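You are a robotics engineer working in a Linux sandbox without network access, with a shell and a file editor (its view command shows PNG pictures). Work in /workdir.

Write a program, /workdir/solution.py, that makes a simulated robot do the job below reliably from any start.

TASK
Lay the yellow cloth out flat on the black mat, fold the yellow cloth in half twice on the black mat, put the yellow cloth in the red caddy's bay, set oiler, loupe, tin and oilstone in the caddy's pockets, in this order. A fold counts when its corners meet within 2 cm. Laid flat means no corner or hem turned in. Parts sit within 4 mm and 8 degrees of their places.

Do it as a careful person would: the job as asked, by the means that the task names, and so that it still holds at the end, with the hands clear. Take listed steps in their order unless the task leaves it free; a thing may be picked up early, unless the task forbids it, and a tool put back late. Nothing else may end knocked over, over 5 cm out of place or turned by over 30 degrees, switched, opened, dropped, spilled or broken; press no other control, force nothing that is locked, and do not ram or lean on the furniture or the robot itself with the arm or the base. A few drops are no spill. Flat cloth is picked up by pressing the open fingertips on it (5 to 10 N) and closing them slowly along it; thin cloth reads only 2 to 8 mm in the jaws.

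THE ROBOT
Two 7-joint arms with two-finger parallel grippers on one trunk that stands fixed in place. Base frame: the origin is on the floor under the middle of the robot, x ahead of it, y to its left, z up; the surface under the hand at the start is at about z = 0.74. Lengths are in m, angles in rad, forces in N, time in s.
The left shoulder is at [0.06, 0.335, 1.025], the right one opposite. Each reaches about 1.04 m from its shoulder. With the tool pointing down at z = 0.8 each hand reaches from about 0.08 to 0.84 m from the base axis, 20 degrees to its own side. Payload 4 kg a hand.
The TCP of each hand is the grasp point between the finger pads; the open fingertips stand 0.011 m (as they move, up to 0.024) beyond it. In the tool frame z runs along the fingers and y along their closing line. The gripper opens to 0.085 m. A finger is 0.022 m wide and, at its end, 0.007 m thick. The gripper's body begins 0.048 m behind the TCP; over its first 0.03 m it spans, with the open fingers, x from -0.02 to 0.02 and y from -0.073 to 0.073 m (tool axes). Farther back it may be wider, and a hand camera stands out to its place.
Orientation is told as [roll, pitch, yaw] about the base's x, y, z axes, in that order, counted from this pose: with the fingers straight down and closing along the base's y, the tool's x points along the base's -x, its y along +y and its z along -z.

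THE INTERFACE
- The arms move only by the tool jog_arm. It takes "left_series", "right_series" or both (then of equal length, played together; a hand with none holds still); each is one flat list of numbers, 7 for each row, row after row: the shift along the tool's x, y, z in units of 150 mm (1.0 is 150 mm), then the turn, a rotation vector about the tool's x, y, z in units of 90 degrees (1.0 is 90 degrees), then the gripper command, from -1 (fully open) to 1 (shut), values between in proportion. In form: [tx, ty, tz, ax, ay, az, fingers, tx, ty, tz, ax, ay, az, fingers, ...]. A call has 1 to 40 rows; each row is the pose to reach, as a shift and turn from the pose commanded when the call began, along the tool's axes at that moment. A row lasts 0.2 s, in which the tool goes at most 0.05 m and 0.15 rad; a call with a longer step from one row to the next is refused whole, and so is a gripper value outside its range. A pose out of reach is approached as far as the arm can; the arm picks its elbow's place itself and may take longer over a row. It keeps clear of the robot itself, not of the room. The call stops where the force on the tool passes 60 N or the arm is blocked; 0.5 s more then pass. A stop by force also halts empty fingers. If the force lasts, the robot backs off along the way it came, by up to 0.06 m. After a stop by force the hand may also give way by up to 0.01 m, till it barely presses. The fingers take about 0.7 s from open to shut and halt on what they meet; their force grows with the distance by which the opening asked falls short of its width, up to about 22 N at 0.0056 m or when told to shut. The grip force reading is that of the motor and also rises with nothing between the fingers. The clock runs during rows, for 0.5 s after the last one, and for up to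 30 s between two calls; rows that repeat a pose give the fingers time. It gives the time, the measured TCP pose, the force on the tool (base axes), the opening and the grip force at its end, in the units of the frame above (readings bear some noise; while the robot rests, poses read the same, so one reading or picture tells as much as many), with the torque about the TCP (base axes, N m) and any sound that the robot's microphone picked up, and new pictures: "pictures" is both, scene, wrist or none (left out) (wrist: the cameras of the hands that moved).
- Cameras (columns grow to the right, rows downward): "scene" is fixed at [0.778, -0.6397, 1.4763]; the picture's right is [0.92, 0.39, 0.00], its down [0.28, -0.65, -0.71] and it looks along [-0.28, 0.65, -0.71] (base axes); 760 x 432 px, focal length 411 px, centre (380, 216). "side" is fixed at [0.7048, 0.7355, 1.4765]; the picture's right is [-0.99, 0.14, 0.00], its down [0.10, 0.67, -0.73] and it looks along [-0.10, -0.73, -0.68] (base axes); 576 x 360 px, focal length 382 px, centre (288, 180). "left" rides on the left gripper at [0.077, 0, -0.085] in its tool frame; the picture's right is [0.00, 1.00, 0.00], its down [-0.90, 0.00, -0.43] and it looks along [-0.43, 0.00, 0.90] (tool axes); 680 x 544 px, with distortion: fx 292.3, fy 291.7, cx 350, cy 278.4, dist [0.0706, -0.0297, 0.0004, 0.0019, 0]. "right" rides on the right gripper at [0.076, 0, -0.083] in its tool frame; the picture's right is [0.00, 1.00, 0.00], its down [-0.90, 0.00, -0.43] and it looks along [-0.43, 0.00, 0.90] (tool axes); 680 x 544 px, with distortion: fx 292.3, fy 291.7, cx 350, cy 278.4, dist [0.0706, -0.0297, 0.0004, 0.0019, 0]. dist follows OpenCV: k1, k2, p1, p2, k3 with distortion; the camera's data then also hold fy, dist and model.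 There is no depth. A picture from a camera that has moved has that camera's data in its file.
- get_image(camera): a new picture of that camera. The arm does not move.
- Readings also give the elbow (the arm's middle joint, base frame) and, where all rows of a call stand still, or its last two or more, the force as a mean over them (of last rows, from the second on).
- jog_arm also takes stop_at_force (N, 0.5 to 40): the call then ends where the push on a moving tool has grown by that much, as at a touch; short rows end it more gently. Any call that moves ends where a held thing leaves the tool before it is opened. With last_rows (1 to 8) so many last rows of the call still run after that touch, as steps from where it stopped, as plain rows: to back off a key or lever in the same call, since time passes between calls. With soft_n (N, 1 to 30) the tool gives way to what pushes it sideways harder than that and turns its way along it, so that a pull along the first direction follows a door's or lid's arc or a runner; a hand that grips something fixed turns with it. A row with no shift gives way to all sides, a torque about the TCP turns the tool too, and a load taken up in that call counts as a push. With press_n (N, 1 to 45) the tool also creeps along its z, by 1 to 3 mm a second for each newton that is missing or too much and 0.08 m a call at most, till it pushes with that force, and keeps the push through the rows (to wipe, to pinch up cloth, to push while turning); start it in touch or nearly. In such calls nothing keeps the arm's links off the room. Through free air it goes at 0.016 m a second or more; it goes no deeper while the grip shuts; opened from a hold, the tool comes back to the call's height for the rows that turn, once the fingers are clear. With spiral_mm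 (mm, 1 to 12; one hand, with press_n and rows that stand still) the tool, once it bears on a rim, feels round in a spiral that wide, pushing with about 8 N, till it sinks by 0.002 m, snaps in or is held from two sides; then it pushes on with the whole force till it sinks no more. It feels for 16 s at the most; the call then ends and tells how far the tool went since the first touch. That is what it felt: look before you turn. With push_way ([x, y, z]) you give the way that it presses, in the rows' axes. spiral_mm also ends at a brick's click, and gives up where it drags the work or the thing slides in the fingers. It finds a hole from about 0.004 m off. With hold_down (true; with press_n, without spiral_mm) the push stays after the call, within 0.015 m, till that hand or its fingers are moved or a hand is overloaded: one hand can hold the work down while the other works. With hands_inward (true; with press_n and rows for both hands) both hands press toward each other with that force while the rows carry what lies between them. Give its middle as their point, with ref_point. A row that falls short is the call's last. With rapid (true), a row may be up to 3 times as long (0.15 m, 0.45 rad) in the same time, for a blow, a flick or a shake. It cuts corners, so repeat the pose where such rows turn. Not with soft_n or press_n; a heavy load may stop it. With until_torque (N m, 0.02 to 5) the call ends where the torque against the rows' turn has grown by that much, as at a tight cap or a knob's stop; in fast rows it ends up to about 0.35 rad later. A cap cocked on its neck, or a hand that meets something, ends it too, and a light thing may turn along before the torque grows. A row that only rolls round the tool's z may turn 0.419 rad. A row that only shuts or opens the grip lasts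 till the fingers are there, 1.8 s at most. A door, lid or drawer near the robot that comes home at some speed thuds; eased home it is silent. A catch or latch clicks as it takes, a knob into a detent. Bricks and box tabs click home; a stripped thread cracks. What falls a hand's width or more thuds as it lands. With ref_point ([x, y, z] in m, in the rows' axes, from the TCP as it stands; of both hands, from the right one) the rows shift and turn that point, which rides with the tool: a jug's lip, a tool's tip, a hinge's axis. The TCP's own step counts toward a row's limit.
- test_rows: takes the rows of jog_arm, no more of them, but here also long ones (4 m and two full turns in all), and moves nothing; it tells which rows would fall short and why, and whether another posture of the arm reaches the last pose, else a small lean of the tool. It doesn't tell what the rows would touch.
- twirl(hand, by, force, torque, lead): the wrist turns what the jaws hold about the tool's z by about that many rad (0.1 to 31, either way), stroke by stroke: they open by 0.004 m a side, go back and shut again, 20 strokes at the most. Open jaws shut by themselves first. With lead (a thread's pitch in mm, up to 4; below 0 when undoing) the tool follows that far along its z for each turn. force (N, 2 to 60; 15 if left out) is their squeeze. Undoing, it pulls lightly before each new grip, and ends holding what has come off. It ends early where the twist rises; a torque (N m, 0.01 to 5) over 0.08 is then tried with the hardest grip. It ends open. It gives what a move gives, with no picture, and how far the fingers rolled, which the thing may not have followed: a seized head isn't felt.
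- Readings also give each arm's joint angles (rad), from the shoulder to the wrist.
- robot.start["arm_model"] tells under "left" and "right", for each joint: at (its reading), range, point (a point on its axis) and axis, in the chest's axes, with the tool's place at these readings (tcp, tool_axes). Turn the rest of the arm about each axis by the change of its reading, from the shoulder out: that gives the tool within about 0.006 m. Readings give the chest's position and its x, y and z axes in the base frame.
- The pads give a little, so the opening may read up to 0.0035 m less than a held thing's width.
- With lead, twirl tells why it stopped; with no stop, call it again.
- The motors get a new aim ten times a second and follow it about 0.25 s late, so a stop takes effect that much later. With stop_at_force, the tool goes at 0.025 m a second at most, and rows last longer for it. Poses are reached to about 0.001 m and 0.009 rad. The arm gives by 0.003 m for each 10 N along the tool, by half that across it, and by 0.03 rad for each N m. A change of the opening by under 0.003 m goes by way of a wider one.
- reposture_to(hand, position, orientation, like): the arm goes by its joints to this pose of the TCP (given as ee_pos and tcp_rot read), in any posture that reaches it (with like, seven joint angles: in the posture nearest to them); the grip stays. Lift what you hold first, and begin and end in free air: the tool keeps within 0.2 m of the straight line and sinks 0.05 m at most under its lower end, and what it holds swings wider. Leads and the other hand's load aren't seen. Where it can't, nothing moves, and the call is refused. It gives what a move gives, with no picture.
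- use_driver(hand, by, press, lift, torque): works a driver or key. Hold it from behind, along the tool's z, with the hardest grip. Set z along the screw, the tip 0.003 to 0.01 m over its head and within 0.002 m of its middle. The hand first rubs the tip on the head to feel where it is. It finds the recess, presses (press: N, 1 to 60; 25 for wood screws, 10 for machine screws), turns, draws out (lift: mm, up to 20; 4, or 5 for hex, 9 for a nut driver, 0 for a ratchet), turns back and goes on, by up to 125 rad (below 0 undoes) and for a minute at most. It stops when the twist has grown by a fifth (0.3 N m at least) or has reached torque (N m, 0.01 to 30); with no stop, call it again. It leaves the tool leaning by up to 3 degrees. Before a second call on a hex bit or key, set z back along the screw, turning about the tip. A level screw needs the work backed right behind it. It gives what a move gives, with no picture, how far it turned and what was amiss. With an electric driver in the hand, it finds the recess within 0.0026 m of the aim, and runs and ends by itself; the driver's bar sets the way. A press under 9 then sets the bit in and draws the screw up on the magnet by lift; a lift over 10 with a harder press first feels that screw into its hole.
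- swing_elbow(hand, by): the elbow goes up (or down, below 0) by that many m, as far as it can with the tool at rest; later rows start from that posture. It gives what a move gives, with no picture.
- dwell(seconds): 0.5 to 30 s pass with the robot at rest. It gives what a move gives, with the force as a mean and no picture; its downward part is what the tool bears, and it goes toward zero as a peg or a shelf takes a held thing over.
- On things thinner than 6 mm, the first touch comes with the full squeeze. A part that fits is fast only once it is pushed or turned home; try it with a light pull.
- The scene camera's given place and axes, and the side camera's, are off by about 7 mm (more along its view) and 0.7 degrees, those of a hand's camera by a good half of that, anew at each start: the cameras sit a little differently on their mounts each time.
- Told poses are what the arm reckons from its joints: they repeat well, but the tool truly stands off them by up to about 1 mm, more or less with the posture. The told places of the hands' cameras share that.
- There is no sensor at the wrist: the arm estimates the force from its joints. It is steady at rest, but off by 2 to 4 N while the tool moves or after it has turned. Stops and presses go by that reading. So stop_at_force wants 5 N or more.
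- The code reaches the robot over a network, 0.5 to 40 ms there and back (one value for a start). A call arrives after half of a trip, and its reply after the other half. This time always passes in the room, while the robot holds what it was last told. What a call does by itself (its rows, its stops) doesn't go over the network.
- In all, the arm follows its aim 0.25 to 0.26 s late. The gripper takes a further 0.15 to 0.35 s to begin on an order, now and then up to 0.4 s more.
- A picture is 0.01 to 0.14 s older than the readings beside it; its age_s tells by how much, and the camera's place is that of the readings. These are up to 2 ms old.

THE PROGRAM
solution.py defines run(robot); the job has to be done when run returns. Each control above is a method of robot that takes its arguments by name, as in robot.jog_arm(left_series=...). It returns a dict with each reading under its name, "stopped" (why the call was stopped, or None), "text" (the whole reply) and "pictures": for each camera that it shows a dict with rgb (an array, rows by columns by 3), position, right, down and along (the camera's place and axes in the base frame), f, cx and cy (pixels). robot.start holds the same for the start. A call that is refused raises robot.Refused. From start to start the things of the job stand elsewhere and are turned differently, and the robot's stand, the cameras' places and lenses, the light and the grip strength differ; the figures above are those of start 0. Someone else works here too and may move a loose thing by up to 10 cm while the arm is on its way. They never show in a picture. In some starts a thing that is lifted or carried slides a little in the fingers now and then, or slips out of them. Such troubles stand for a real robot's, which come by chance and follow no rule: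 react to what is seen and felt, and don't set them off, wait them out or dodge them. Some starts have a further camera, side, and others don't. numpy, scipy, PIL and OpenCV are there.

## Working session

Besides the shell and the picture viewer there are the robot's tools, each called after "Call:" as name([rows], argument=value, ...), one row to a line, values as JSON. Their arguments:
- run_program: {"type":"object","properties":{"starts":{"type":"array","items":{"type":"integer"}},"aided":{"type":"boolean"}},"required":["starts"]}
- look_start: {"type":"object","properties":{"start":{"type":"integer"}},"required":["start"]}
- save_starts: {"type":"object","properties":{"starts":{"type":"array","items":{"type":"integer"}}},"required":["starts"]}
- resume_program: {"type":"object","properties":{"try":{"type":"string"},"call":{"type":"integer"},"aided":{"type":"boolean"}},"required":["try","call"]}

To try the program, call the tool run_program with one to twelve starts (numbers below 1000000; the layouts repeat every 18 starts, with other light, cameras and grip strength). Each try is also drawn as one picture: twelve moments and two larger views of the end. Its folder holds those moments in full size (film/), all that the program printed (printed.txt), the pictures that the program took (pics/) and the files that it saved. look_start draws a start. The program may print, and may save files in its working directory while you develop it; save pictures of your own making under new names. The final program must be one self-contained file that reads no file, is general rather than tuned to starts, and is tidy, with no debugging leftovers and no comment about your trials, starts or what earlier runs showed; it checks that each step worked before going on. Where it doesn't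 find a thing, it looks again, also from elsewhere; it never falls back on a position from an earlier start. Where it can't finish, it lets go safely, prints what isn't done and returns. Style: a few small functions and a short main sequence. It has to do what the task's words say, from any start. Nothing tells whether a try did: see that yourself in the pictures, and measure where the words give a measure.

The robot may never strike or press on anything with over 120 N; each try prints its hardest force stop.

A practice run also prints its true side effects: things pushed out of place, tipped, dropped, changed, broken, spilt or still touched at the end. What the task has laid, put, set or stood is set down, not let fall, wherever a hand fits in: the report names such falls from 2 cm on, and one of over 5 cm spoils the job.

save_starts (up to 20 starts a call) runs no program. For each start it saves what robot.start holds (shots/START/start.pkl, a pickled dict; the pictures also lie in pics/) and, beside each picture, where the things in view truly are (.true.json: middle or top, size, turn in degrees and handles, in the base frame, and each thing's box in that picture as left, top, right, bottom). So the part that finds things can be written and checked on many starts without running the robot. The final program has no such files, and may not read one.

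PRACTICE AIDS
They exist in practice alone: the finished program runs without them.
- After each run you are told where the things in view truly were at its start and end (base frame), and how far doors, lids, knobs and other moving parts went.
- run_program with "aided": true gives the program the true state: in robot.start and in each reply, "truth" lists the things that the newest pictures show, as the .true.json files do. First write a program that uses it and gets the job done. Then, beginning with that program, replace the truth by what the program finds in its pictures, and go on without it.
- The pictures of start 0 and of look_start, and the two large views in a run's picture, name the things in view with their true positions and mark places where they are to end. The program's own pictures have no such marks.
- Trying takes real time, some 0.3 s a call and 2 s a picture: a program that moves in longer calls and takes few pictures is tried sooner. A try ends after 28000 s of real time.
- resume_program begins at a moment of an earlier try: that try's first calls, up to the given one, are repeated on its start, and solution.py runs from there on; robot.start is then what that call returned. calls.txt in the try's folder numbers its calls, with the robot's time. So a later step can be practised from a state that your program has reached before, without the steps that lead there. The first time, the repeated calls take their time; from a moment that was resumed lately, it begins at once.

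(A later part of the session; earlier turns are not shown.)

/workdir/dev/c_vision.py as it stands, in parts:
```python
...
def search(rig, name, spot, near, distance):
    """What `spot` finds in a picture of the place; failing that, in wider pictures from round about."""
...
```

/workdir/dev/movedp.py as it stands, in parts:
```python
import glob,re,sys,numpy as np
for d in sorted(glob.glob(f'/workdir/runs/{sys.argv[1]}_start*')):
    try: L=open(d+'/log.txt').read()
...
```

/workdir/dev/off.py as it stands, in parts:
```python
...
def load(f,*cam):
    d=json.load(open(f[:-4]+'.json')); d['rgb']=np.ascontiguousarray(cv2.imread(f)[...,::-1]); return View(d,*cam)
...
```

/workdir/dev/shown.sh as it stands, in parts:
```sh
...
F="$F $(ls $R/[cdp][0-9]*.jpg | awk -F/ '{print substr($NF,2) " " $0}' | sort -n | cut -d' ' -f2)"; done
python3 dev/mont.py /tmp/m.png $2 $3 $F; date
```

Call:
run_program(starts=[0,4,7,9,10,11,12,13,14,15,16,17], aided=true)

```text
start 0: the program ran to its end; ended at 633 s after 279 calls; force stops 0; side effects: none; picture: runs/101_start0/film.png
truly, at the start (base frame, m): yellow cloth middle [0.372, -0.053, 0.759], its own corners [[0.306, -0.125, 0.741], [0.327, -0.022, 0.741], [0.391, 0.084, 0.741], [0.299, -0.117, 0.743]], 28% lying open; black mat top [0.72, 0.195, 0.743], turned -90.0 degrees; red caddy's bay top [0.782, -0.16, 0.744], turned -90.0 degrees; black loupe middle [0.501, -0.154, 0.76], turned -86.0 degrees; small oiler middle [0.541, -0.287, 0.799], turned -167.0 degrees; marking blue tin middle [0.41, -0.278, 0.756], turned -1.0 degrees; orange oilstone middle [0.432, -0.073, 0.752], turned -144.0 degrees; blue lead middle [0.612, -0.425, 0.746]; blue plug middle [0.732, -0.383, 0.751], turned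 -90.0 degrees; red caddy middle [0.75, -0.16, 0.755], turned -90.0 degrees; blue plug middle [0.732, -0.467, 0.751], turned -90.0 degrees; yellow lead middle [0.612, -0.575, 0.746]; yellow plug middle [0.732, -0.533, 0.751], turned -90.0 degrees
truly, at the end (base frame, m): yellow cloth middle [0.781, -0.164, 0.748], its own corners [[0.717, -0.098, 0.76], [0.716, -0.096, 0.745], [0.713, -0.093, 0.747], [0.722, -0.094, 0.758]], 26% lying open; black mat top [0.72, 0.195, 0.743], turned -90.0 degrees; red caddy's bay top [0.781, -0.165, 0.744], turned -91.0 degrees; black loupe middle [0.649, -0.113, 0.764], turned -20.0 degrees; small oiler middle [0.65, -0.07, 0.803], turned -173.0 degrees; marking blue tin middle [0.648, -0.166, 0.76], turned 28.0 degrees; orange oilstone middle [0.647, -0.24, 0.756], turned -91.0 degrees; blue lead middle [0.612, -0.425, 0.746]; yellow lead middle [0.612, -0.575, 0.746]; blue plug middle [0.732, -0.383, 0.751], turned -90.0 degrees; blue plug middle [0.732, -0.467, 0.751], turned -90.0 degrees; yellow plug middle [0.732, -0.533, 0.751], turned -90.0 degrees
truly, parts that move: door lever turns from 0 (shut) to 40 (open) degrees: -0 at the start, -0 to -0 on the way, -0 at the end

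start 4: the program ran to its end; ended at 750 s after 313 calls; force stops 0; side effects: wiper is still touched; picture: runs/101_start4/film.png
truly, at the start (base frame, m): yellow cloth middle [0.44, -0.102, 0.763], its own corners [[0.375, -0.172, 0.746], [0.403, -0.075, 0.741], [0.476, -0.055, 0.747], [0.424, -0.202, 0.749]], 20% lying open; black mat top [0.72, 0.195, 0.743], turned -90.0 degrees; red caddy's bay top [0.782, -0.16, 0.744], turned -90.0 degrees; black loupe middle [0.497, -0.034, 0.76], turned -74.0 degrees; small oiler middle [0.387, -0.301, 0.799], turned -36.0 degrees; marking blue tin middle [0.549, -0.114, 0.756], turned 63.0 degrees; orange oilstone middle [0.384, -0.004, 0.752], turned -59.0 degrees; red caddy middle [0.75, -0.16, 0.755], turned -90.0 degrees; blue lead middle [0.612, -0.425, 0.746]; blue plug middle [0.732, -0.383, 0.751], turned -90.0 degrees
truly, at the end (base frame, m): yellow cloth middle [0.42, -0.466, 0.809], its own corners [[0.469, -0.532, 0.741], [0.455, -0.52, 0.993], [0.438, -0.511, 0.741], [0.32, -0.32, 0.745]], 32% lying open; black mat top [0.72, 0.195, 0.743], turned -90.0 degrees; red caddy's bay top [0.782, -0.16, 0.744], turned -90.0 degrees; black loupe middle [0.477, -0.053, 0.755], turned -49.0 degrees; small oiler middle [0.387, -0.301, 0.799], turned -36.0 degrees; marking blue tin middle [0.549, -0.114, 0.756], turned 63.0 degrees; orange oilstone middle [0.384, -0.004, 0.752], turned -59.0 degrees; yellow lead middle [0.612, -0.575, 0.746]; blue lead middle [0.612, -0.425, 0.746]; yellow plug middle [0.732, -0.533, 0.751], turned -90.0 degrees; yellow plug middle [0.732, -0.617, 0.751], turned -90.0 degrees; blue plug middle [0.732, -0.467, 0.751], turned -90.0 degrees; blue plug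 middle [0.732, -0.383, 0.751], turned -90.0 degrees

start 7: the program ran to its end; ended at 640 s after 304 calls; force stops 0; side effects: none; picture: runs/101_start7/film.png
truly, at the start (base frame, m): yellow cloth middle [0.344, -0.173, 0.757], its own corners [[0.271, -0.233, 0.741], [0.3, -0.135, 0.741], [0.358, -0.042, 0.741], [0.314, -0.217, 0.742]], 26% lying open; black mat top [0.67, 0.145, 0.743], turned -90.0 degrees; red caddy's bay top [0.732, -0.21, 0.744], turned -90.0 degrees; black loupe middle [0.477, -0.125, 0.76], turned -107.0 degrees; small oiler middle [0.412, -0.244, 0.799], turned 134.0 degrees; marking blue tin middle [0.389, 0.031, 0.756], turned 131.0 degrees; orange oilstone middle [0.525, -0.311, 0.752], turned 108.0 degrees; blue lead middle [0.562, -0.475, 0.746]; red caddy middle [0.7, -0.21, 0.755], turned -90.0 degrees; blue plug middle [0.682, -0.433, 0.751], turned -90.0 degrees; blue plug middle [0.682, -0.517, 0.751], turned -90.0 degrees; yellow plug middle [0.682, -0.583, 0.751], turned -90.0 degrees; yellow lead middle [0.562, -0.625, 0.746]; yellow plug middle [0.682, -0.667, 0.751], turned -90.0 degrees
truly, at the end (base frame, m): yellow cloth middle [0.734, -0.208, 0.749], its own corners [[0.669, -0.136, 0.747], [0.672, -0.146, 0.763], [0.678, -0.132, 0.76], [0.678, -0.145, 0.773]], 26% lying open; black mat top [0.67, 0.145, 0.743], turned -90.0 degrees; red caddy's bay top [0.732, -0.21, 0.744], turned -90.0 degrees; black loupe middle [0.599, -0.16, 0.764], turned -44.0 degrees; small oiler middle [0.6, -0.117, 0.803], turned 120.0 degrees; marking blue tin middle [0.6, -0.212, 0.76], turned 118.0 degrees; orange oilstone middle [0.6, -0.287, 0.756], turned -91.0 degrees; blue lead middle [0.562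, -0.475, 0.746]; blue plug middle [0.682, -0.433, 0.751], turned -90.0 degrees; blue plug middle [0.682, -0.517, 0.751], turned -90.0 degrees; red caddy middle [0.7, -0.21, 0.755], turned -90.0 degrees; yellow lead middle [0.562, -0.625, 0.746]; yellow plug middle [0.682, -0.583, 0.751], turned -90.0 degrees

start 9: the program ran to its end; ended at 769 s after 316 calls; force stops 0; side effects: wiper is still touched; picture: runs/101_start9/film.png
truly, at the start (base frame, m): yellow cloth middle [0.379, -0.13, 0.755], its own corners [[0.304, -0.185, 0.741], [0.339, -0.092, 0.741], [0.421, -0.088, 0.771], [0.358, -0.227, 0.743]], 24% lying open; black mat top [0.72, 0.095, 0.743], turned -90.0 degrees; red caddy's bay top [0.782, -0.26, 0.744], turned -90.0 degrees; black loupe middle [0.479, 0.055, 0.76], turned -4.0 degrees; small oiler middle [0.398, -0.283, 0.799], turned 116.0 degrees; marking blue tin middle [0.54, -0.157, 0.756], turned 31.0 degrees; orange oilstone middle [0.525, -0.259, 0.752], turned 44.0 degrees; blue lead middle [0.612, -0.525, 0.746]; blue plug middle [0.732, -0.483, 0.751], turned -90.0 degrees; red caddy middle [0.75, -0.26, 0.755], turned -90.0 degrees; blue plug middle [0.732, -0.567, 0.751], turned -90.0 degrees; yellow plug middle [0.732, -0.633, 0.751], turned -90.0 degrees; yellow lead middle [0.612, -0.675, 0.746]; yellow plug middle [0.732, -0.717, 0.751], turned -90.0 degrees
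truly, at the end (base frame, m): yellow cloth middle [0.675, 0.149, 0.757], its own corners [[0.539, 0.205, 0.746], [0.806, 0.206, 0.744], [0.806, 0.215, 0.748], [0.536, 0.209, 0.751]], 40% lying open; black mat top [0.72, 0.095, 0.743], turned -90.0 degrees; red caddy's bay top [0.782, -0.26, 0.744], turned -90.0 degrees; black loupe middle [0.479, 0.055, 0.76], turned -4.0 degrees; small oiler middle [0.398, -0.283, 0.799], turned 116.0 degrees; marking blue tin middle [0.54, -0.157, 0.756], turned 31.0 degrees; orange oilstone middle [0.525, -0.259, 0.752], turned 44.0 degrees; red caddy middle [0.75, -0.26, 0.755], turned -90.0 degrees
truly, parts that move: door lever turns from 0 (shut) to 40 (open) degrees: -0 at the start, -0 to -0 on the way, -0 at the end

start 10: the program ran to its end; ended at 755 s after 280 calls; force stops 0; side effects: wiper is still touched; picture: runs/101_start10/film.png
truly, at the start (base frame, m): yellow cloth middle [0.409, -0.223, 0.755], its own corners [[0.346, -0.279, 0.741], [0.377, -0.17, 0.741], [0.416, -0.092, 0.757], [0.388, -0.239, 0.763]], 25% lying open; black mat top [0.72, 0.045, 0.743], turned -90.0 degrees; red caddy's bay top [0.782, -0.31, 0.744], turned -90.0 degrees; black loupe middle [0.56, -0.207, 0.76], turned -164.0 degrees; small oiler middle [0.518, -0.422, 0.799], turned -11.0 degrees; marking blue tin middle [0.447, -0.137, 0.756], turned 132.0 degrees; orange oilstone middle [0.529, -0.295, 0.752], turned 117.0 degrees; blue lead middle [0.612, -0.575, 0.746]; red caddy middle [0.75, -0.31, 0.755], turned -90.0 degrees; blue plug middle [0.732, -0.533, 0.751], turned -90.0 degrees; blue plug middle [0.732, -0.617, 0.751], turned -90.0 degrees; yellow plug middle [0.732, -0.683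, 0.751], turned -90.0 degrees; yellow lead middle [0.612, -0.725, 0.746]
truly, at the end (base frame, m): yellow cloth middle [0.904, 0.006, 0.951], its own corners [[0.889, -0.117, 1.066], [0.886, -0.15, 0.846], [0.881, 0.136, 0.808], [0.89, 0.158, 1.064]], 17% lying open; black mat top [0.72, 0.045, 0.743], turned -90.0 degrees; red caddy's bay top [0.782, -0.31, 0.744], turned -90.0 degrees; black loupe middle [0.56, -0.207, 0.76], turned -164.0 degrees; small oiler middle [0.518, -0.422, 0.799], turned -11.0 degrees; marking blue tin middle [0.447, -0.137, 0.756], turned 132.0 degrees; orange oilstone middle [0.529, -0.295, 0.752], turned 117.0 degrees; door lever middle [1.072, 0.462, 1.021], turned to -0.0 degrees (shut 0.0, open 40.0); red caddy middle [0.75, -0.31, 0.755], turned -90.0 degrees
truly, parts that move: door lever turns from 0 (shut) to 40 (open) degrees: -0 at the start, -0 to -0 on the way, -0 at the end

start 11: the program ran to its end; ended at 470 s after 218 calls; force stops 0; side effects: none; picture: runs/101_start11/film.png
truly, at the start (base frame, m): yellow cloth middle [0.393, -0.125, 0.758], its own corners [[0.315, -0.175, 0.741], [0.37, -0.07, 0.741], [0.437, -0.071, 0.75], [0.369, -0.164, 0.742]], 23% lying open; black mat top [0.72, 0.195, 0.743], turned -90.0 degrees; red caddy's bay top [0.782, -0.16, 0.744], turned -90.0 degrees; black loupe middle [0.536, -0.071, 0.76], turned -142.0 degrees; small oiler middle [0.52, -0.268, 0.799], turned 79.0 degrees; marking blue tin middle [0.63, -0.327, 0.756], turned -1.0 degrees; orange oilstone middle [0.556, -0.188, 0.752], turned 179.0 degrees; blue lead middle [0.612, -0.425, 0.746]; red caddy middle [0.75, -0.16, 0.755], turned -90.0 degrees; blue plug middle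 [0.732, -0.383, 0.751], turned -90.0 degrees
truly, at the end (base frame, m): yellow cloth middle [0.793, -0.164, 0.749], its own corners [[0.728, -0.091, 0.749], [0.737, -0.088, 0.754], [0.73, -0.1, 0.756], [0.731, -0.096, 0.746]], 26% lying open; black mat top [0.72, 0.195, 0.743], turned -90.0 degrees; red caddy's bay top [0.784, -0.163, 0.744], turned -90.0 degrees; black loupe middle [0.652, -0.113, 0.764], turned -79.0 degrees; small oiler middle [0.652, -0.071, 0.803], turned 80.0 degrees; marking blue tin middle [0.651, -0.165, 0.76], turned 26.0 degrees; orange oilstone middle [0.652, -0.241, 0.756], turned -91.0 degrees; blue lead middle [0.612, -0.425, 0.746]; yellow lead middle [0.612, -0.575, 0.746]; blue plug middle [0.732, -0.383, 0.751], turned -90.0 degrees; blue plug middle [0.732, -0.467, 0.751], turned -90.0 degrees; yellow plug middle [0.732, -0.533, 0.751], turned -90.0 degrees
truly, parts that move: door lever turns from 0 (shut) to 40 (open) degrees: -0 at the start, -0 to -0 on the way, -0 at the end

start 12: the program ran to its end; ended at 750 s after 315 calls; force stops 0; side effects: wiper is still touched; picture: runs/101_start12/film.png
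truly, at the start (base frame, m): yellow cloth middle [0.379, -0.676, 0.765], its own corners [[0.319, -0.703, 0.741], [0.355, -0.625, 0.741], [0.404, -0.618, 0.784], [0.318, -0.728, 0.743]], 22% lying open; black mat top [0.67, -0.355, 0.743], turned -90.0 degrees; red caddy's bay top [0.732, -0.71, 0.744], turned -90.0 degrees; black loupe middle [0.391, -0.594, 0.76], turned -40.0 degrees; small oiler middle [0.386, -0.829, 0.799], turned 84.0 degrees; marking blue tin middle [0.505, -0.611, 0.756], turned 117.0 degrees; orange oilstone middle [0.421, -0.702, 0.752], turned -179.0 degrees; red caddy middle [0.7, -0.71, 0.755], turned -90.0 degrees
truly, at the end (base frame, m): yellow cloth middle [0.621, -0.322, 0.746], its own corners [[0.742, -0.173, 0.768], [0.487, -0.179, 0.744], [0.487, -0.476, 0.748], [0.745, -0.451, 0.753]], 97% lying open; black mat top [0.67, -0.355, 0.743], turned -90.0 degrees; red caddy's bay top [0.732, -0.71, 0.744], turned -90.0 degrees; black loupe middle [0.389, -0.594, 0.76], turned -40.0 degrees; small oiler middle [0.386, -0.829, 0.799], turned 84.0 degrees; marking blue tin middle [0.505, -0.611, 0.756], turned 117.0 degrees; orange oilstone middle [0.421, -0.702, 0.752], turned -179.0 degrees; door lever middle [1.022, 0.062, 1.021], turned to -0.0 degrees (shut 0.0, open 40.0)
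truly, parts that move: door lever turns from 0 (shut) to 40 (open) degrees: -0 at the start, -0 to -0 on the way, -0 at the end

start 13: the program ran to its end; ended at 751 s after 290 calls; force stops 0; side effects: none; picture: runs/101_start13/film.png
truly, at the start (base frame, m): yellow cloth middle [0.314, -0.14, 0.76], its own corners [[0.217, -0.176, 0.741], [0.268, -0.093, 0.741], [0.365, -0.067, 0.741], [0.307, -0.218, 0.762]], 23% lying open; black mat top [0.67, 0.145, 0.743], turned -90.0 degrees; red caddy's bay top [0.732, -0.21, 0.744], turned -90.0 degrees; black loupe middle [0.513, -0.33, 0.76], turned -19.0 degrees; small oiler middle [0.484, -0.193, 0.799], turned 30.0 degrees; marking blue tin middle [0.355, -0.02, 0.756], turned -70.0 degrees; orange oilstone middle [0.417, -0.31, 0.752], turned -154.0 degrees; red caddy middle [0.7, -0.21, 0.755], turned -90.0 degrees; blue lead middle [0.562, -0.475, 0.746]; blue plug middle [0.682, -0.433, 0.751], turned -90.0 degrees; blue plug middle [0.682, -0.517, 0.751], turned -90.0 degrees; yellow plug middle [0.682, -0.583, 0.751], turned -90.0 degrees; yellow lead middle [0.562, -0.625, 0.746]
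truly, at the end (base frame, m): yellow cloth middle [0.674, 0.139, 0.749], its own corners [[0.62, 0.267, 0.744], [0.811, 0.235, 0.753], [0.805, 0.009, 0.745], [0.568, 0.02, 0.744]], 79% lying open; black mat top [0.67, 0.145, 0.743], turned -90.0 degrees; red caddy's bay top [0.732, -0.21, 0.744], turned -90.0 degrees; black loupe middle [0.513, -0.33, 0.76], turned -19.0 degrees; small oiler middle [0.484, -0.193, 0.799], turned 30.0 degrees; marking blue tin middle [0.355, -0.02, 0.756], turned -70.0 degrees; orange oilstone middle [0.417, -0.31, 0.752], turned -154.0 degrees; red caddy middle [0.7, -0.21, 0.755], turned -90.0 degrees; door lever middle [1.022, 0.561, 1.021], turned to -0.0 degrees (shut 0.0, open 40.0)
truly, parts that move: door lever turns from 0 (shut) to 40 (open) degrees: -0 at the start, -0 to -0 on the way, -0 at the end

start 14: the program ran to its end; ended at 750 s after 273 calls; force stops 0; side effects: none; picture: runs/101_start14/film.png
truly, at the start (base frame, m): yellow cloth middle [0.397, -0.173, 0.759], its own corners [[0.308, -0.206, 0.741], [0.352, -0.119, 0.744], [0.445, -0.121, 0.744], [0.361, -0.208, 0.742]], 23% lying open; black mat top [0.72, 0.095, 0.743], turned -90.0 degrees; red caddy's bay top [0.782, -0.26, 0.744], turned -90.0 degrees; black loupe middle [0.442, -0.276, 0.76], turned 171.0 degrees; small oiler middle [0.568, -0.306, 0.799], turned 81.0 degrees; marking blue tin middle [0.44, -0.363, 0.756], turned -64.0 degrees; orange oilstone middle [0.524, -0.23, 0.752], turned -129.0 degrees
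truly, at the end (base frame, m): yellow cloth middle [0.678, 0.103, 0.752], its own corners [[0.629, 0.094, 0.757], [0.827, 0.215, 0.744], [0.596, 0.055, 0.759], [0.584, 0.003, 0.759]], 47% lying open; black mat top [0.72, 0.095, 0.743], turned -90.0 degrees; red caddy's bay top [0.782, -0.26, 0.744], turned -90.0 degrees; black loupe middle [0.442, -0.276, 0.76], turned 171.0 degrees; small oiler middle [0.568, -0.306, 0.799], turned 81.0 degrees; marking blue tin middle [0.44, -0.363, 0.756], turned -64.0 degrees; orange oilstone middle [0.524, -0.23, 0.752], turned -129.0 degrees; blue lead middle [0.612, -0.525, 0.746]; yellow lead middle [0.612, -0.675, 0.746]; blue plug middle [0.732, -0.483, 0.751], turned -90.0 degrees; blue plug middle [0.732, -0.567, 0.751], turned -90.0 degrees; door lever middle [1.072, 0.512, 1.021], turned to -0.0 degrees (shut 0.0, open 40.0); yellow plug middle [0.732, -0.633, 0.751], turned -90.0 degrees; red caddy middle [0.75, -0.26, 0.755], turned -90.0 degrees
truly, parts that move: door lever turns from 0 (shut) to 40 (open) degrees: -0 at the start, -0 to -0 on the way, -0 at the end

start 15: the program ran to its end; ended at 592 s after 300 calls; force stops 0; side effects: none; picture: runs/101_start15/film.png
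truly, at the start (base frame, m): yellow cloth middle [0.35, -0.057, 0.756], its own corners [[0.268, -0.088, 0.741], [0.335, -0.007, 0.741], [0.388, -0.027, 0.777], [0.31, -0.157, 0.742]], 25% lying open; black mat top [0.67, 0.195, 0.743], turned -90.0 degrees; red caddy's bay top [0.732, -0.16, 0.744], turned -90.0 degrees; black loupe middle [0.272, -0.116, 0.76], turned 148.0 degrees; small oiler middle [0.511, -0.274, 0.799], turned -48.0 degrees; marking blue tin middle [0.49, -0.125, 0.756], turned -164.0 degrees; orange oilstone middle [0.419, -0.019, 0.752], turned -60.0 degrees; red caddy middle [0.7, -0.16, 0.755], turned -90.0 degrees; blue lead middle [0.562, -0.425, 0.746]; blue plug middle [0.682, -0.383, 0.751], turned -90.0 degrees; blue plug middle [0.682, -0.467, 0.751], turned -90.0 degrees
truly, at the end (base frame, m): yellow cloth middle [0.735, -0.161, 0.748], its own corners [[0.681, -0.093, 0.768], [0.666, -0.092, 0.755], [0.67, -0.087, 0.749], [0.681, -0.119, 0.759]], 27% lying open; black mat top [0.67, 0.195, 0.743], turned -90.0 degrees; red caddy's bay top [0.732, -0.16, 0.744], turned -90.0 degrees; black loupe middle [0.599, -0.111, 0.764], turned -101.0 degrees; small oiler middle [0.6, -0.066, 0.803], turned -56.0 degrees; marking blue tin middle [0.599, -0.161, 0.76], turned -155.0 degrees; orange oilstone middle [0.6, -0.236, 0.763], turned -90.0 degrees; blue lead middle [0.562, -0.425, 0.746]; blue plug middle [0.682, -0.383, 0.751], turned -90.0 degrees; yellow lead middle [0.562, -0.575, 0.746]; blue plug middle [0.682, -0.467, 0.751], turned -90.0 degrees; yellow plug middle [0.682, -0.533, 0.751], turned -90.0 degrees; red caddy middle [0.7, -0.16, 0.755], turned -90.0 degrees; yellow plug middle [0.682, -0.617, 0.751],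 turned -90.0 degrees
truly, parts that move: door lever turns from 0 (shut) to 40 (open) degrees: -0 at the start, -0 to -0 on the way, -0 at the end
Stopped: the oilstone does not sit in its pocket. Not put away: oilstone.

start 16: the program ran to its end; ended at 754 s after 300 calls; force stops 0; side effects: none; picture: runs/101_start16/film.png
truly, at the start (base frame, m): yellow cloth middle [0.395, -0.125, 0.76], its own corners [[0.307, -0.175, 0.741], [0.362, -0.078, 0.741], [0.443, -0.043, 0.792], [0.338, -0.154, 0.742]], 24% lying open; black mat top [0.72, 0.195, 0.743], turned -90.0 degrees; red caddy's bay top [0.782, -0.16, 0.744], turned -90.0 degrees; black loupe middle [0.515, -0.321, 0.76], turned -103.0 degrees; small oiler middle [0.483, -0.163, 0.799], turned -166.0 degrees; marking blue tin middle [0.451, -0.048, 0.756], turned 23.0 degrees; orange oilstone middle [0.55, -0.078, 0.752], turned -78.0 degrees
truly, at the end (base frame, m): yellow cloth middle [0.663, 0.165, 0.751], its own corners [[0.747, 0.034, 0.751], [0.775, 0.291, 0.747], [0.538, 0.294, 0.744], [0.557, 0.053, 0.761]], 76% lying open; black mat top [0.72, 0.195, 0.743], turned -90.0 degrees; red caddy's bay top [0.782, -0.16, 0.744], turned -90.0 degrees; black loupe middle [0.515, -0.321, 0.76], turned -103.0 degrees; small oiler middle [0.483, -0.163, 0.799], turned -166.0 degrees; marking blue tin middle [0.451, -0.048, 0.756], turned 23.0 degrees; orange oilstone middle [0.55, -0.078, 0.752], turned -78.0 degrees; red caddy middle [0.75, -0.16, 0.755], turned -90.0 degrees
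truly, parts that move: door lever turns from 0 (shut) to 40 (open) degrees: -0 at the start, -0 to -0 on the way, -0 at the end

start 17: the program ran to its end; ended at 376 s after 193 calls; force stops 0; side effects: none; picture: runs/101_start17/film.png
truly, at the start (base frame, m): yellow cloth middle [0.42, -0.213, 0.761], its own corners [[0.353, -0.276, 0.741], [0.368, -0.197, 0.741], [0.455, -0.15, 0.767], [0.416, -0.289, 0.787]], 22% lying open; black mat top [0.72, 0.145, 0.743], turned -90.0 degrees; red caddy's bay top [0.782, -0.21, 0.744], turned -90.0 degrees; black loupe middle [0.324, -0.191, 0.76], turned 128.0 degrees; small oiler middle [0.445, -0.358, 0.799], turned 45.0 degrees; marking blue tin middle [0.524, -0.263, 0.756], turned 178.0 degrees; orange oilstone middle [0.484, -0.149, 0.752], turned 42.0 degrees; blue lead middle [0.612, -0.475, 0.746]; blue plug middle [0.732, -0.433, 0.751], turned -90.0 degrees; red caddy middle [0.75, -0.21, 0.755], turned -90.0 degrees; blue plug middle [0.732, -0.517, 0.751], turned -90.0 degrees; yellow lead middle [0.612, -0.625, 0.746]; yellow plug middle [0.732, -0.583, 0.751], turned -90.0 degrees
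truly, at the end (base frame, m): yellow cloth middle [0.78, -0.213, 0.748], its own corners [[0.712, -0.15, 0.756], [0.716, -0.147, 0.746], [0.711, -0.147, 0.747], [0.717, -0.144, 0.756]], 26% lying open; black mat top [0.72, 0.145, 0.743], turned -90.0 degrees; red caddy's bay top [0.782, -0.21, 0.744], turned -90.0 degrees; black loupe middle [0.649, -0.16, 0.764], turned -101.0 degrees; small oiler middle [0.651, -0.116, 0.803], turned 48.0 degrees; marking blue tin middle [0.65, -0.212, 0.76], turned -155.0 degrees; orange oilstone middle [0.65, -0.288, 0.756], turned 90.0 degrees; blue lead middle [0.612, -0.475, 0.746]; blue plug middle [0.732, -0.433, 0.751], turned -90.0 degrees; yellow lead middle [0.612, -0.625, 0.746]; blue plug middle [0.732, -0.517, 0.751], turned -90.0 degrees; red caddy middle [0.75, -0.21, 0.755], turned -90.0 degrees
truly, parts that move: door lever turns from 0 (shut) to 40 (open) degrees: -0 at the start, -0 to -0 on the way, -0 at the end
```

```bash
cd /workdir; python3 dev/sum.py 101
```

```text
start0 o28 h35 ~ SLIP f33 h44 f48 h49 d72 d72 h82 d82 d84 i99 fold198@402 strip<29> stow<27/27> end<9/15>@506 p oile p loup p tin p oils @632
start4 o20 f43 f47 f34 h26 d75 d91 fold198@239 strip<8> stow<16/17> stow<16/17> ~ stow<17/17> end<34/34>@377 o28 miss#177 f28 h48 d82 d96 fold199@504 strip<11> stow<14/14> end<36/36>@610 o27 miss#267 UNWIND UNWIND X miss#276 o27 f26 miss#299 o18 TimeoutError: cap @750
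start7 o26 f52 h57 d79 d80 h89 X h86 X h84 d83 d93 d94 i98 h98 d93 d99 i98 i98 fold198@418 strip<16> stow<16/24> end<15/29>@525 p oile p loup p tin p oils @640
start9 o24 f28 f28 f38 h36 d83 d98 i97 i97 fold197@293 strip<24> stow<24/26> stow<24/26> stow<24/26> stow<24/26> stow<24/26> o27 h39 X h38 f36 h65 miss#259 UNWIND UNWIND d83 d97 i99 fold199@705 strip<9> TimeoutError: cap @769
start10 o25 f30 h52 h69 d73 d84 fold198@210 miss#99 strip<27> end<157/157>@286 o26 miss#120 UNWIND o16 o36 h38 d91 fold1100@452 strip<19> stow<50/50> end<42/44>@551 o27 o28 f47 f45 miss#260 UNWIND UNWIND h65 TimeoutError: cap @754
start11 o23 f34 h46 X h49 d77 d92 fold1100@211 strip<9> stow<12/15> stow<12/15> end<15/15>@338 p oile p loup p tin p oils @470
start12 o22 X o22 o19 h45 d75 d76 h86 miss#99 ~ SLIP h25 f38 o41 f41 f48 h67 d82 d95 i99 i99 h99 X h94 d81 d83 d83 h83 d85 d97 i98 i99 o98 TimeoutError: cap @750
start13 o23 f48 f48 ~ SLIP f25 o34 f36 h42 h70 h69 d92 d98 d99 i98 fold198@439 strip<19> stow<30/30> end<29/30>@537 o25 miss#220 o27 miss#228 UNWIND UNWIND o20 f50 h50 h67 TimeoutError: cap @751
start14 o23 o32 f46 h50 h71 d95 fold197@232 strip<6> end<22/23>@307 f27 miss#121 UNWIND UNWIND miss#129 f30 f39 h37 h28 h43 f37 h47 X h46 d79 d92 d94 i95 h96 miss#267 ~ SLIP TimeoutError: cap @750
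start15 o25 h36 h34 d74 d91 i100 h100 d82 d94 d99 i99 fold199@297 strip<22> stow<26/29> end<34/35>@397 p oile p loup p tin ~ ~ p Failure the oilstone does not sit in its pocket Traceback (most recent @592
start16 o24 f31 X f33 miss#56 h36 d83 d93 i100 i100 fold1100@246 strip<7> end<13/21>@319 o26 f28 f54 h44 h46 d85 d88 d98 i98 i98 fold198@589 strip<16> GIVEUP o25 f40 h46 d76 TimeoutError: cap @753
start17 o22 f40 h37 d72 d97 fold1100@172 strip<6> stow<9/14> end<8/11>@264 p oile p loup p tin p oils @376
```

```bash
cd /workdir; cat > dev/folds.py <<'E'
import sys,glob,pickle,cv2,numpy as np
# folds.py RUN W COLS [starts] : fold pictures
w,cols=int(sys.argv[2]),int(sys.argv[3]); ims=[]
for d in sorted(glob.glob(f'/workdir/runs/{sys.argv[1]}_start*'),key=lambda d:int(d.split('start')[1])):
    s=d.split('start')[1]; last=None
    if sys.argv[4:] and s not in sys.argv[4:]: continue
    for f in sorted(glob.glob(d+'/d*.pkl')):
        tag=pickle.load(open(f,'rb'))['tag']
        if tag in('strip','stow','end') and tag!=last:
            i=cv2.resize(cv2.imread(f[:-3]+'jpg'),(w,w),interpolation=cv2.INTER_AREA); cv2.putText(i,s,(2,14),0,0.5,(0,255,0),1); ims.append(i)
        last=tag
while len(ims)%cols: ims.append(ims[0]*0)
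cv2.imwrite('/tmp/m.png',np.vstack([np.hstack(ims[i:i+cols]) for i in range(0,len(ims),cols)]))
E
python3 dev/folds.py 101 200 8; cat > dev/trace.py <<'E'
import sys,glob,re,numpy as np
# trace.py RUN : corner tracks through each fold; order near-bottom near-top far-bottom far-top, mm from the mat's middle
for d in sorted(glob.glob(f'/workdir/runs/{sys.argv[1]}_start*'),key=lambda d:int(d.split('start')[1])):
    if sys.argv[2:] and d.split('start')[1] not in sys.argv[2:]: continue
    L=open(d+'/log.txt').read(); mat=np.r_[eval(re.search(r'^STATE (.*)$',L,re.M)[1])['mat'][:2],0]*1000; last=''
    f=lambda K:' '.join('%d,%d,%d'%tuple(np.round(k-mat)) for k in K)
    for l in L.split('\n'):
        w=l.split()
        if l.startswith('CLOTH') and w[1] in('fold1','strip','stow','end') and w[1]!=last:
            K=np.array(eval(re.search(r'\[\[.*?\]\]',l)[0]))*1000-[0,0,743]; last=w[1]
            if w[1]=='fold1': o=np.argsort(2*K[:,0]+K[:,1]*(1 if mat[1]>0 else -1)); print('==',d.split('_')[-1],w[-1])
            print(' ',w[1].ljust(5),f(K[o]))
        elif l.startswith(('HELD up','HELD over','HELD grip ','HELD stand')):
            T,K=[np.array(eval(x)) for x in re.findall(r'\[\[.*?\]\]',l)]; print(' ',w[1].ljust(5),f(K[o]),'| tips',f(T))
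E
python3 dev/trace.py 101
```

```text
== start0 #167
  fold1 -185,-168,8 -184,125,2 80,-164,19 91,126,1
  up    -195,103,27 -187,105,30 65,78,35 85,93,23 | tips 90,105,153 -165,105,156
  strip -195,29,1 -185,34,1 65,17,1 90,31,2
  over  65,28,22 66,25,15 59,22,1 83,36,1 | tips 65,13,13 62,-95,18
  stow  76,25,21 77,23,15 59,22,1 82,36,1
  end   -3,-289,17 2,-285,15 -4,-287,2 -7,-284,4
== start4 #103
  fold1 -184,-160,2 -184,111,3 106,-149,13 113,117,1
  up    -195,103,33 -192,106,37 95,88,38 105,102,27 | tips 106,105,155 -165,105,155
  strip -195,16,4 -191,21,6 101,16,1 107,22,5
  over  81,11,24 82,11,22 93,20,1 98,27,5 | tips 82,1,11 77,-101,18
  stow  98,11,11 99,12,10 93,20,1 97,27,6
  end   22,-278,12 37,-247,12 25,-247,2 20,-244,9
== start4 #226
  fold1 -182,-170,10 -181,123,1 92,-170,1 96,124,4
  up    -193,96,28 -191,105,25 76,102,21 84,122,19 | tips 86,106,153 -166,105,154
  strip -189,26,1 -184,36,5 86,19,5 93,24,6
  over  70,18,21 70,17,21 85,19,3 88,26,6 | tips 69,4,12 62,-103,17
  stow  80,19,13 92,12,11 84,19,4 89,23,6
  end   -14,-316,13 5,-286,13 0,-288,6 -4,-287,8
== start7 #193
  fold1 -182,-164,14 -185,109,4 114,-167,4 100,102,17
  up    -181,132,36 -191,161,36 112,135,32 97,168,36 | tips 106,155,153 -165,155,154
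  strip -179,77,1 -180,78,10 119,56,3 105,49,21
  over  95,57,17 95,53,23 113,59,4 102,57,17 | tips 94,39,13 84,-60,16
  stow  101,56,22 116,50,16 113,59,2 104,56,18
  end   7,-290,30 7,-277,17 -2,-281,4 1,-291,20
== start9 #124
  fold1 -180,-168,1 -182,123,1 87,-157,10 91,129,1
  up    -191,195,34 -187,208,23 74,177,34 84,215,24 | tips 86,191,155 -166,189,154
  strip -190,102,1 -180,124,1 84,98,1 95,108,8
  over  61,99,16 73,103,13 84,99,1 89,113,6 | tips 72,88,12 64,-19,17
  stow  66,102,19 83,97,16 84,99,1 89,107,8
== start9 #301
  fold1 -182,-171,7 -186,124,1 88,-164,7 88,128,1
  up    -186,174,26 -187,192,26 80,183,25 84,200,18 | tips 87,192,153 -165,189,155
  strip -187,115,1 -185,121,2 88,113,1 89,122,5
== start10 #94
  fold1 -179,-176,1 -186,115,1 93,-170,2 88,120,1
  up    -189,187,24 -182,188,25 78,181,18 86,200,21 | tips 89,194,153 -166,188,154
  strip -189,113,5 -170,118,6 87,108,1 102,85,2
  over  75,98,20 -26,-1,4 84,109,1 100,87,2 | tips 76,87,11 66,-26,17
  end   92,96,1 -27,-2,4 84,109,1 102,83,2
== start10 #178
  fold1 -180,-171,9 -180,123,1 94,-176,7 97,118,1
  up    -180,195,24 -189,200,26 92,180,21 82,201,18 | tips 91,188,153 -166,192,154
  strip -183,103,1 -188,121,1 95,100,1 89,108,1
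  over  44,105,5 67,103,19 94,100,3 87,108,2 | tips 67,88,12 57,-22,16
  stow  45,105,5 80,98,15 95,100,2 88,108,1
  end   -6,-312,18 15,-278,15 9,-273,4 4,-278,5
== start11 #92
  fold1 -182,-174,6 -185,120,1 91,-170,1 92,120,1
  up    -191,91,25 -188,105,27 68,117,29 86,121,20 | tips 89,106,153 -166,105,155
  strip -186,29,1 -183,34,1 89,18,6 94,26,7
  over  72,23,22 73,21,23 92,20,2 94,29,2 | tips 72,8,14 66,-105,17
  stow  90,15,17 100,10,10 92,18,3 96,21,5
  end   7,-293,13 15,-280,11 8,-288,3 6,-283,6
== start13 #174
  fold1 -171,-166,1 -182,120,3 94,-172,8 88,118,1
  up    -178,147,33 -191,158,28 87,155,24 75,158,22 | tips 86,155,152 -166,155,154
  strip -171,67,5 -187,78,10 94,64,1 82,73,4
  over  60,60,4 69,73,16 94,65,1 90,72,1 | tips 69,56,12 66,-46,17
  stow  64,65,6 83,68,22 94,65,1 88,72,3
  end   65,65,7 84,68,22 94,65,1 88,72,3
== start14 #94
  fold1 -183,-158,1 -182,112,3 112,-163,1 111,112,8
  up    -182,181,32 -188,204,38 112,179,29 105,197,27 | tips 108,191,153 -166,190,155
  strip -180,110,1 -184,111,4 117,99,5 113,103,7
  over  92,99,16 92,96,23 112,102,4 107,105,9 | tips 92,82,13 86,-17,18
  end   108,101,12 124,90,12 112,102,5 109,106,6
== start15 #141
  fold1 -174,-174,16 -182,117,1 96,-177,7 92,117,11
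  up    -169,70,29 -178,76,36 91,73,24 79,118,20 | tips 81,105,152 -165,103,154
  strip -169,19,1 -187,32,1 93,32,5 85,35,17
  over  62,14,7 67,27,18 86,34,6 80,38,11 | tips 66,16,13 66,-93,18
  stow  64,21,17 85,24,21 86,35,5 81,38,9
  end   11,-315,16 11,-289,25 0,-283,6 -4,-288,12
== start16 #109
  fold1 -184,-169,7 -181,121,11 88,-175,1 86,116,12
  up    -185,100,30 -188,113,31 83,109,22 75,121,24 | tips 87,104,154 -164,106,155
  strip -178,34,5 -177,37,15 97,16,9 90,17,17
  over  76,12,17 76,10,26 96,17,4 90,17,12 | tips 75,-1,12 64,-109,16
  end   88,13,20 100,7,4 96,17,5 91,17,12
== start16 #241
  fold1 -179,-168,15 -185,119,1 87,-177,10 85,115,13
  up    -186,73,49 -194,75,39 75,79,23 72,105,22 | tips 77,105,152 -164,105,155
  strip -194,14,1 -196,30,3 79,21,1 75,24,17
== start17 #81
  fold1 -183,-172,1 -182,123,4 92,-171,4 91,119,13
  up    -189,161,25 -190,169,26 84,137,24 82,173,26 | tips 87,154,154 -166,155,155
  strip -184,83,2 -183,87,6 93,67,1 90,72,15
  over  73,74,24 74,73,25 90,69,1 88,74,11 | tips 73,55,13 67,-53,18
  stow  90,70,13 96,65,13 90,69,1 91,73,2
  end   -9,-295,13 -4,-289,13 -5,-292,3 -10,-292,4
```

View /tmp/m.png

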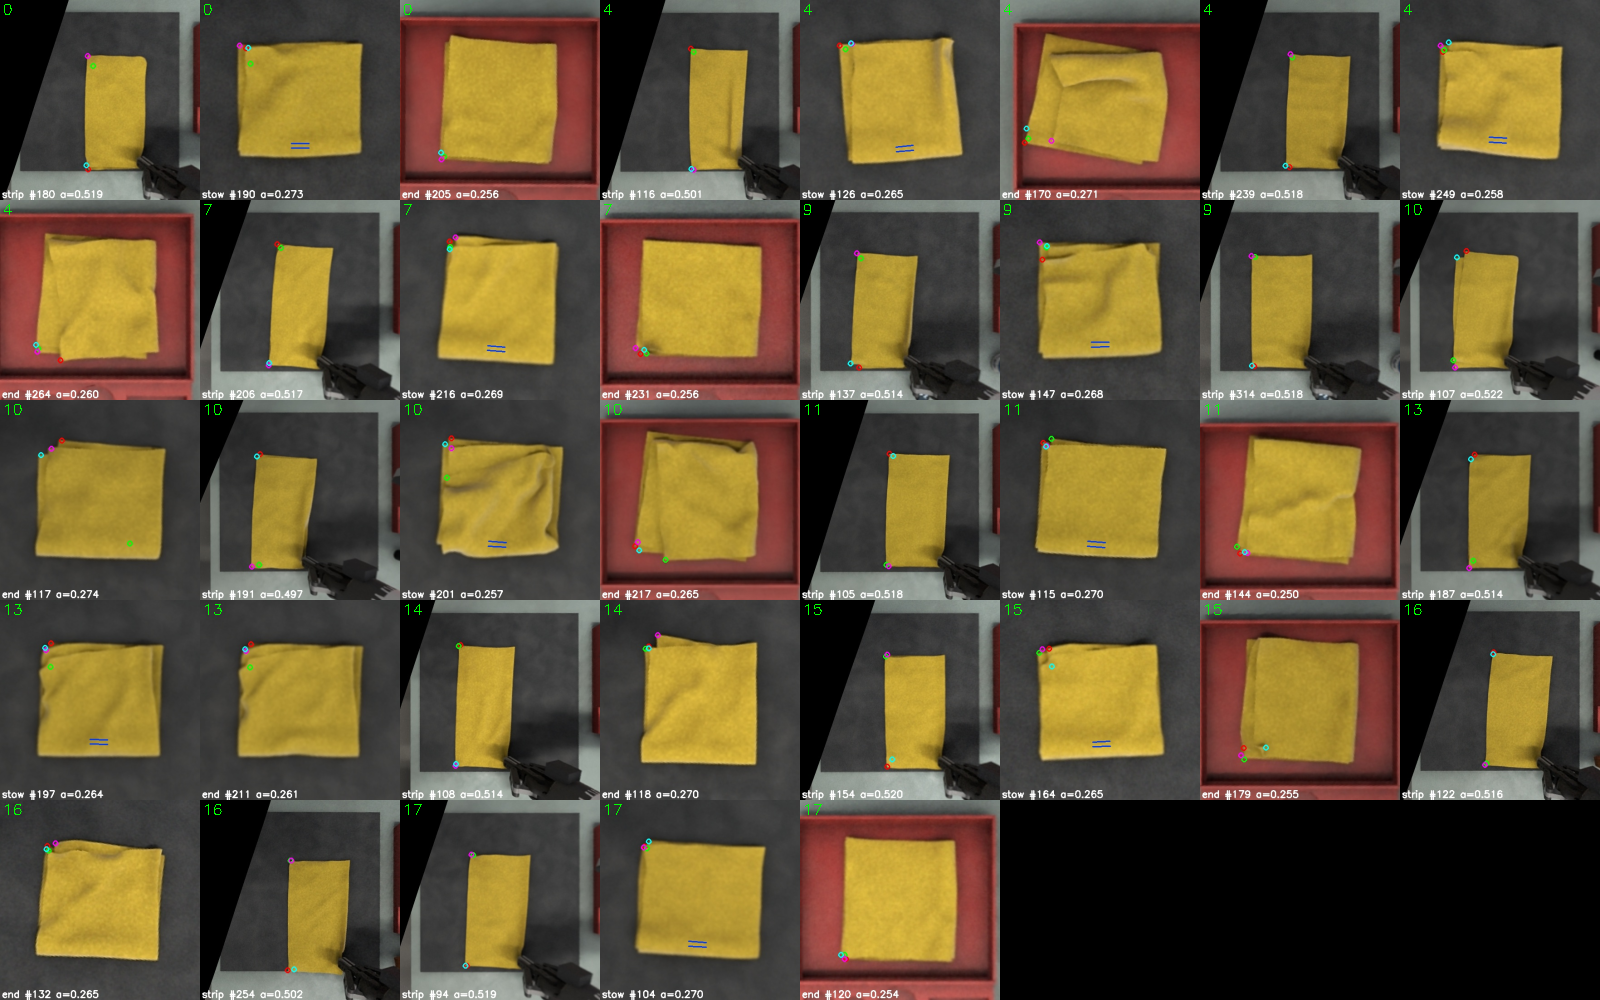

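```bash
cd /workdir; python3 - <<'E'
import glob,cv2,numpy as np
ims=[]
for r,s,k in [(100,0,2),(100,2,2),(100,9,2),(100,3,2),(101,4,8),(101,9,2),(101,11,4),(101,13,2)]:
    for f in sorted(glob.glob(f'runs/{r}_start{s}/c[0-9]*.jpg'))[:k]:
        i=cv2.resize(cv2.imread(f),(200,200),interpolation=cv2.INTER_AREA); cv2.putText(i,f'{r} s{s}',(2,14),0,0.5,(0,255,0),1); ims.append(i)
cv2.imwrite('/tmp/m.png',np.vstack([np.hstack(ims[i:i+8]) for i in range(0,len(ims),8)]))
E
for r in 100_start9 101_start9 101_start11 101_start13; do grep -m1 -A6 "^CLOTH stow" runs/$r/log.txt | tail -4 | cut -c1-200; done; grep -h "HELD gripped" runs/101*/log.txt | cut -c1-20 | tr '\n' ' '
```

```text
  #103 t=240.7 real=456 {'stop_at_force': 10} | r [0.678, 0.13, 0.785, -1.59, 0.698, -0.008] gap=0.0449 F=[1.7, 0.7, -0.4]
  #104 t=245.0 real=466  | r [0.692, 0.13, 0.769, -1.596, 0.689, -0.02] gap=0.0035 F=[1.1, 0.3, 4.0]
HELD gripped 0.0035 [[450, 490, 244], [707, 130, 7]] [[833, 190, 5], [851, 187, 6], [829, 198, 2], [831, 192, 1]]
  #107 t=253.6 real=544  | r [0.781, -0.306, 0.783, 0.008, 0.062, 0.508] gap=0.0023 F=[1.7, 1.0, 0.9]
  #150 t=371.0 real=811 {'stop_at_force': 10} | r [0.649, 0.125, 0.786, -1.564, 0.697, 0.008] gap=0.0452 F=[2.2, -0.3, 1.9]
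  #151 t=375.3 real=816  | r [0.664, 0.126, 0.768, -1.564, 0.694, 0.007] gap=0.0 F=[3.2, 0.7, 1.2]
HELD gripped 0.0 [[449, 484, 244], [680, 126, 6]] [[785, 196, 19], [803, 193, 1], [808, 201, 8], [802, 191, 16]]
HELD towed 0.0 [[449, 484, 244], [680, 126, 6]] [[785, 196, 19], [803, 193, 1], [808, 201, 8], [802, 191, 16]]
  #118 t=295.9 real=672 {'stop_at_force': 10} | r [0.658, 0.152, 0.785, -1.656, 0.678, -0.06] gap=0.0456 F=[-1.1, -0.4, -0.6]
  #119 t=300.2 real=679  | r [0.674, 0.152, 0.769, -1.65, 0.684, -0.054] gap=0.0 F=[-2.4, -0.3, -0.6]
HELD gripped 0.0 [[449, 512, 246], [690, 150, 6]] [[819, 216, 5], [823, 205, 10], [814, 210, 17], [815, 213, 2]]
HELD towed 0.0 [[449, 512, 246], [690, 150, 6]] [[819, 216, 5], [823, 205, 10], [814, 210, 17], [815, 213, 2]]
  #200 t=524.0 real=1085 {'stop_at_force': 10} | r [0.608, 0.15, 0.786, -1.599, 0.696, -0.019] gap=0.0452 F=[-0.5, -1.0, 0.2]
  #201 t=528.6 real=1095  | r [0.623, 0.151, 0.769, -1.597, 0.698, -0.018] gap=0.0003 F=[-1.4, -1.0, 1.6]
HELD gripped 0.0003 [[450, 510, 246], [639, 150, 7]] [[763, 210, 1], [734, 211, 7], [753, 213, 22], [757, 217, 3]]
HELD towed 0.0003 [[450, 510, 246], [639, 150, 7]] [[763, 210, 1], [734, 211, 7], [753, 213, 22], [757, 217, 3]]
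HELD gripped 0.0029  HELD gripped 0.0036  HELD gripped 0.0 [[4 HELD gripped 0.0024  HELD gripped 0.0003  HELD gripped 0.0104  HELD gripped 0.0032  HELD gripped 0.0 [[4 HELD gripped 0.0012  HELD gripped 0.0008  HELD gripped 0.0032  HELD gripped 0.0032  HELD gripped 0.0 [[4 HELD gripped 0.0 [[4 HELD gripped 0.0 [[4 HELD gripped 0.0 [[4 HELD gripped 0.0 [[4 
```

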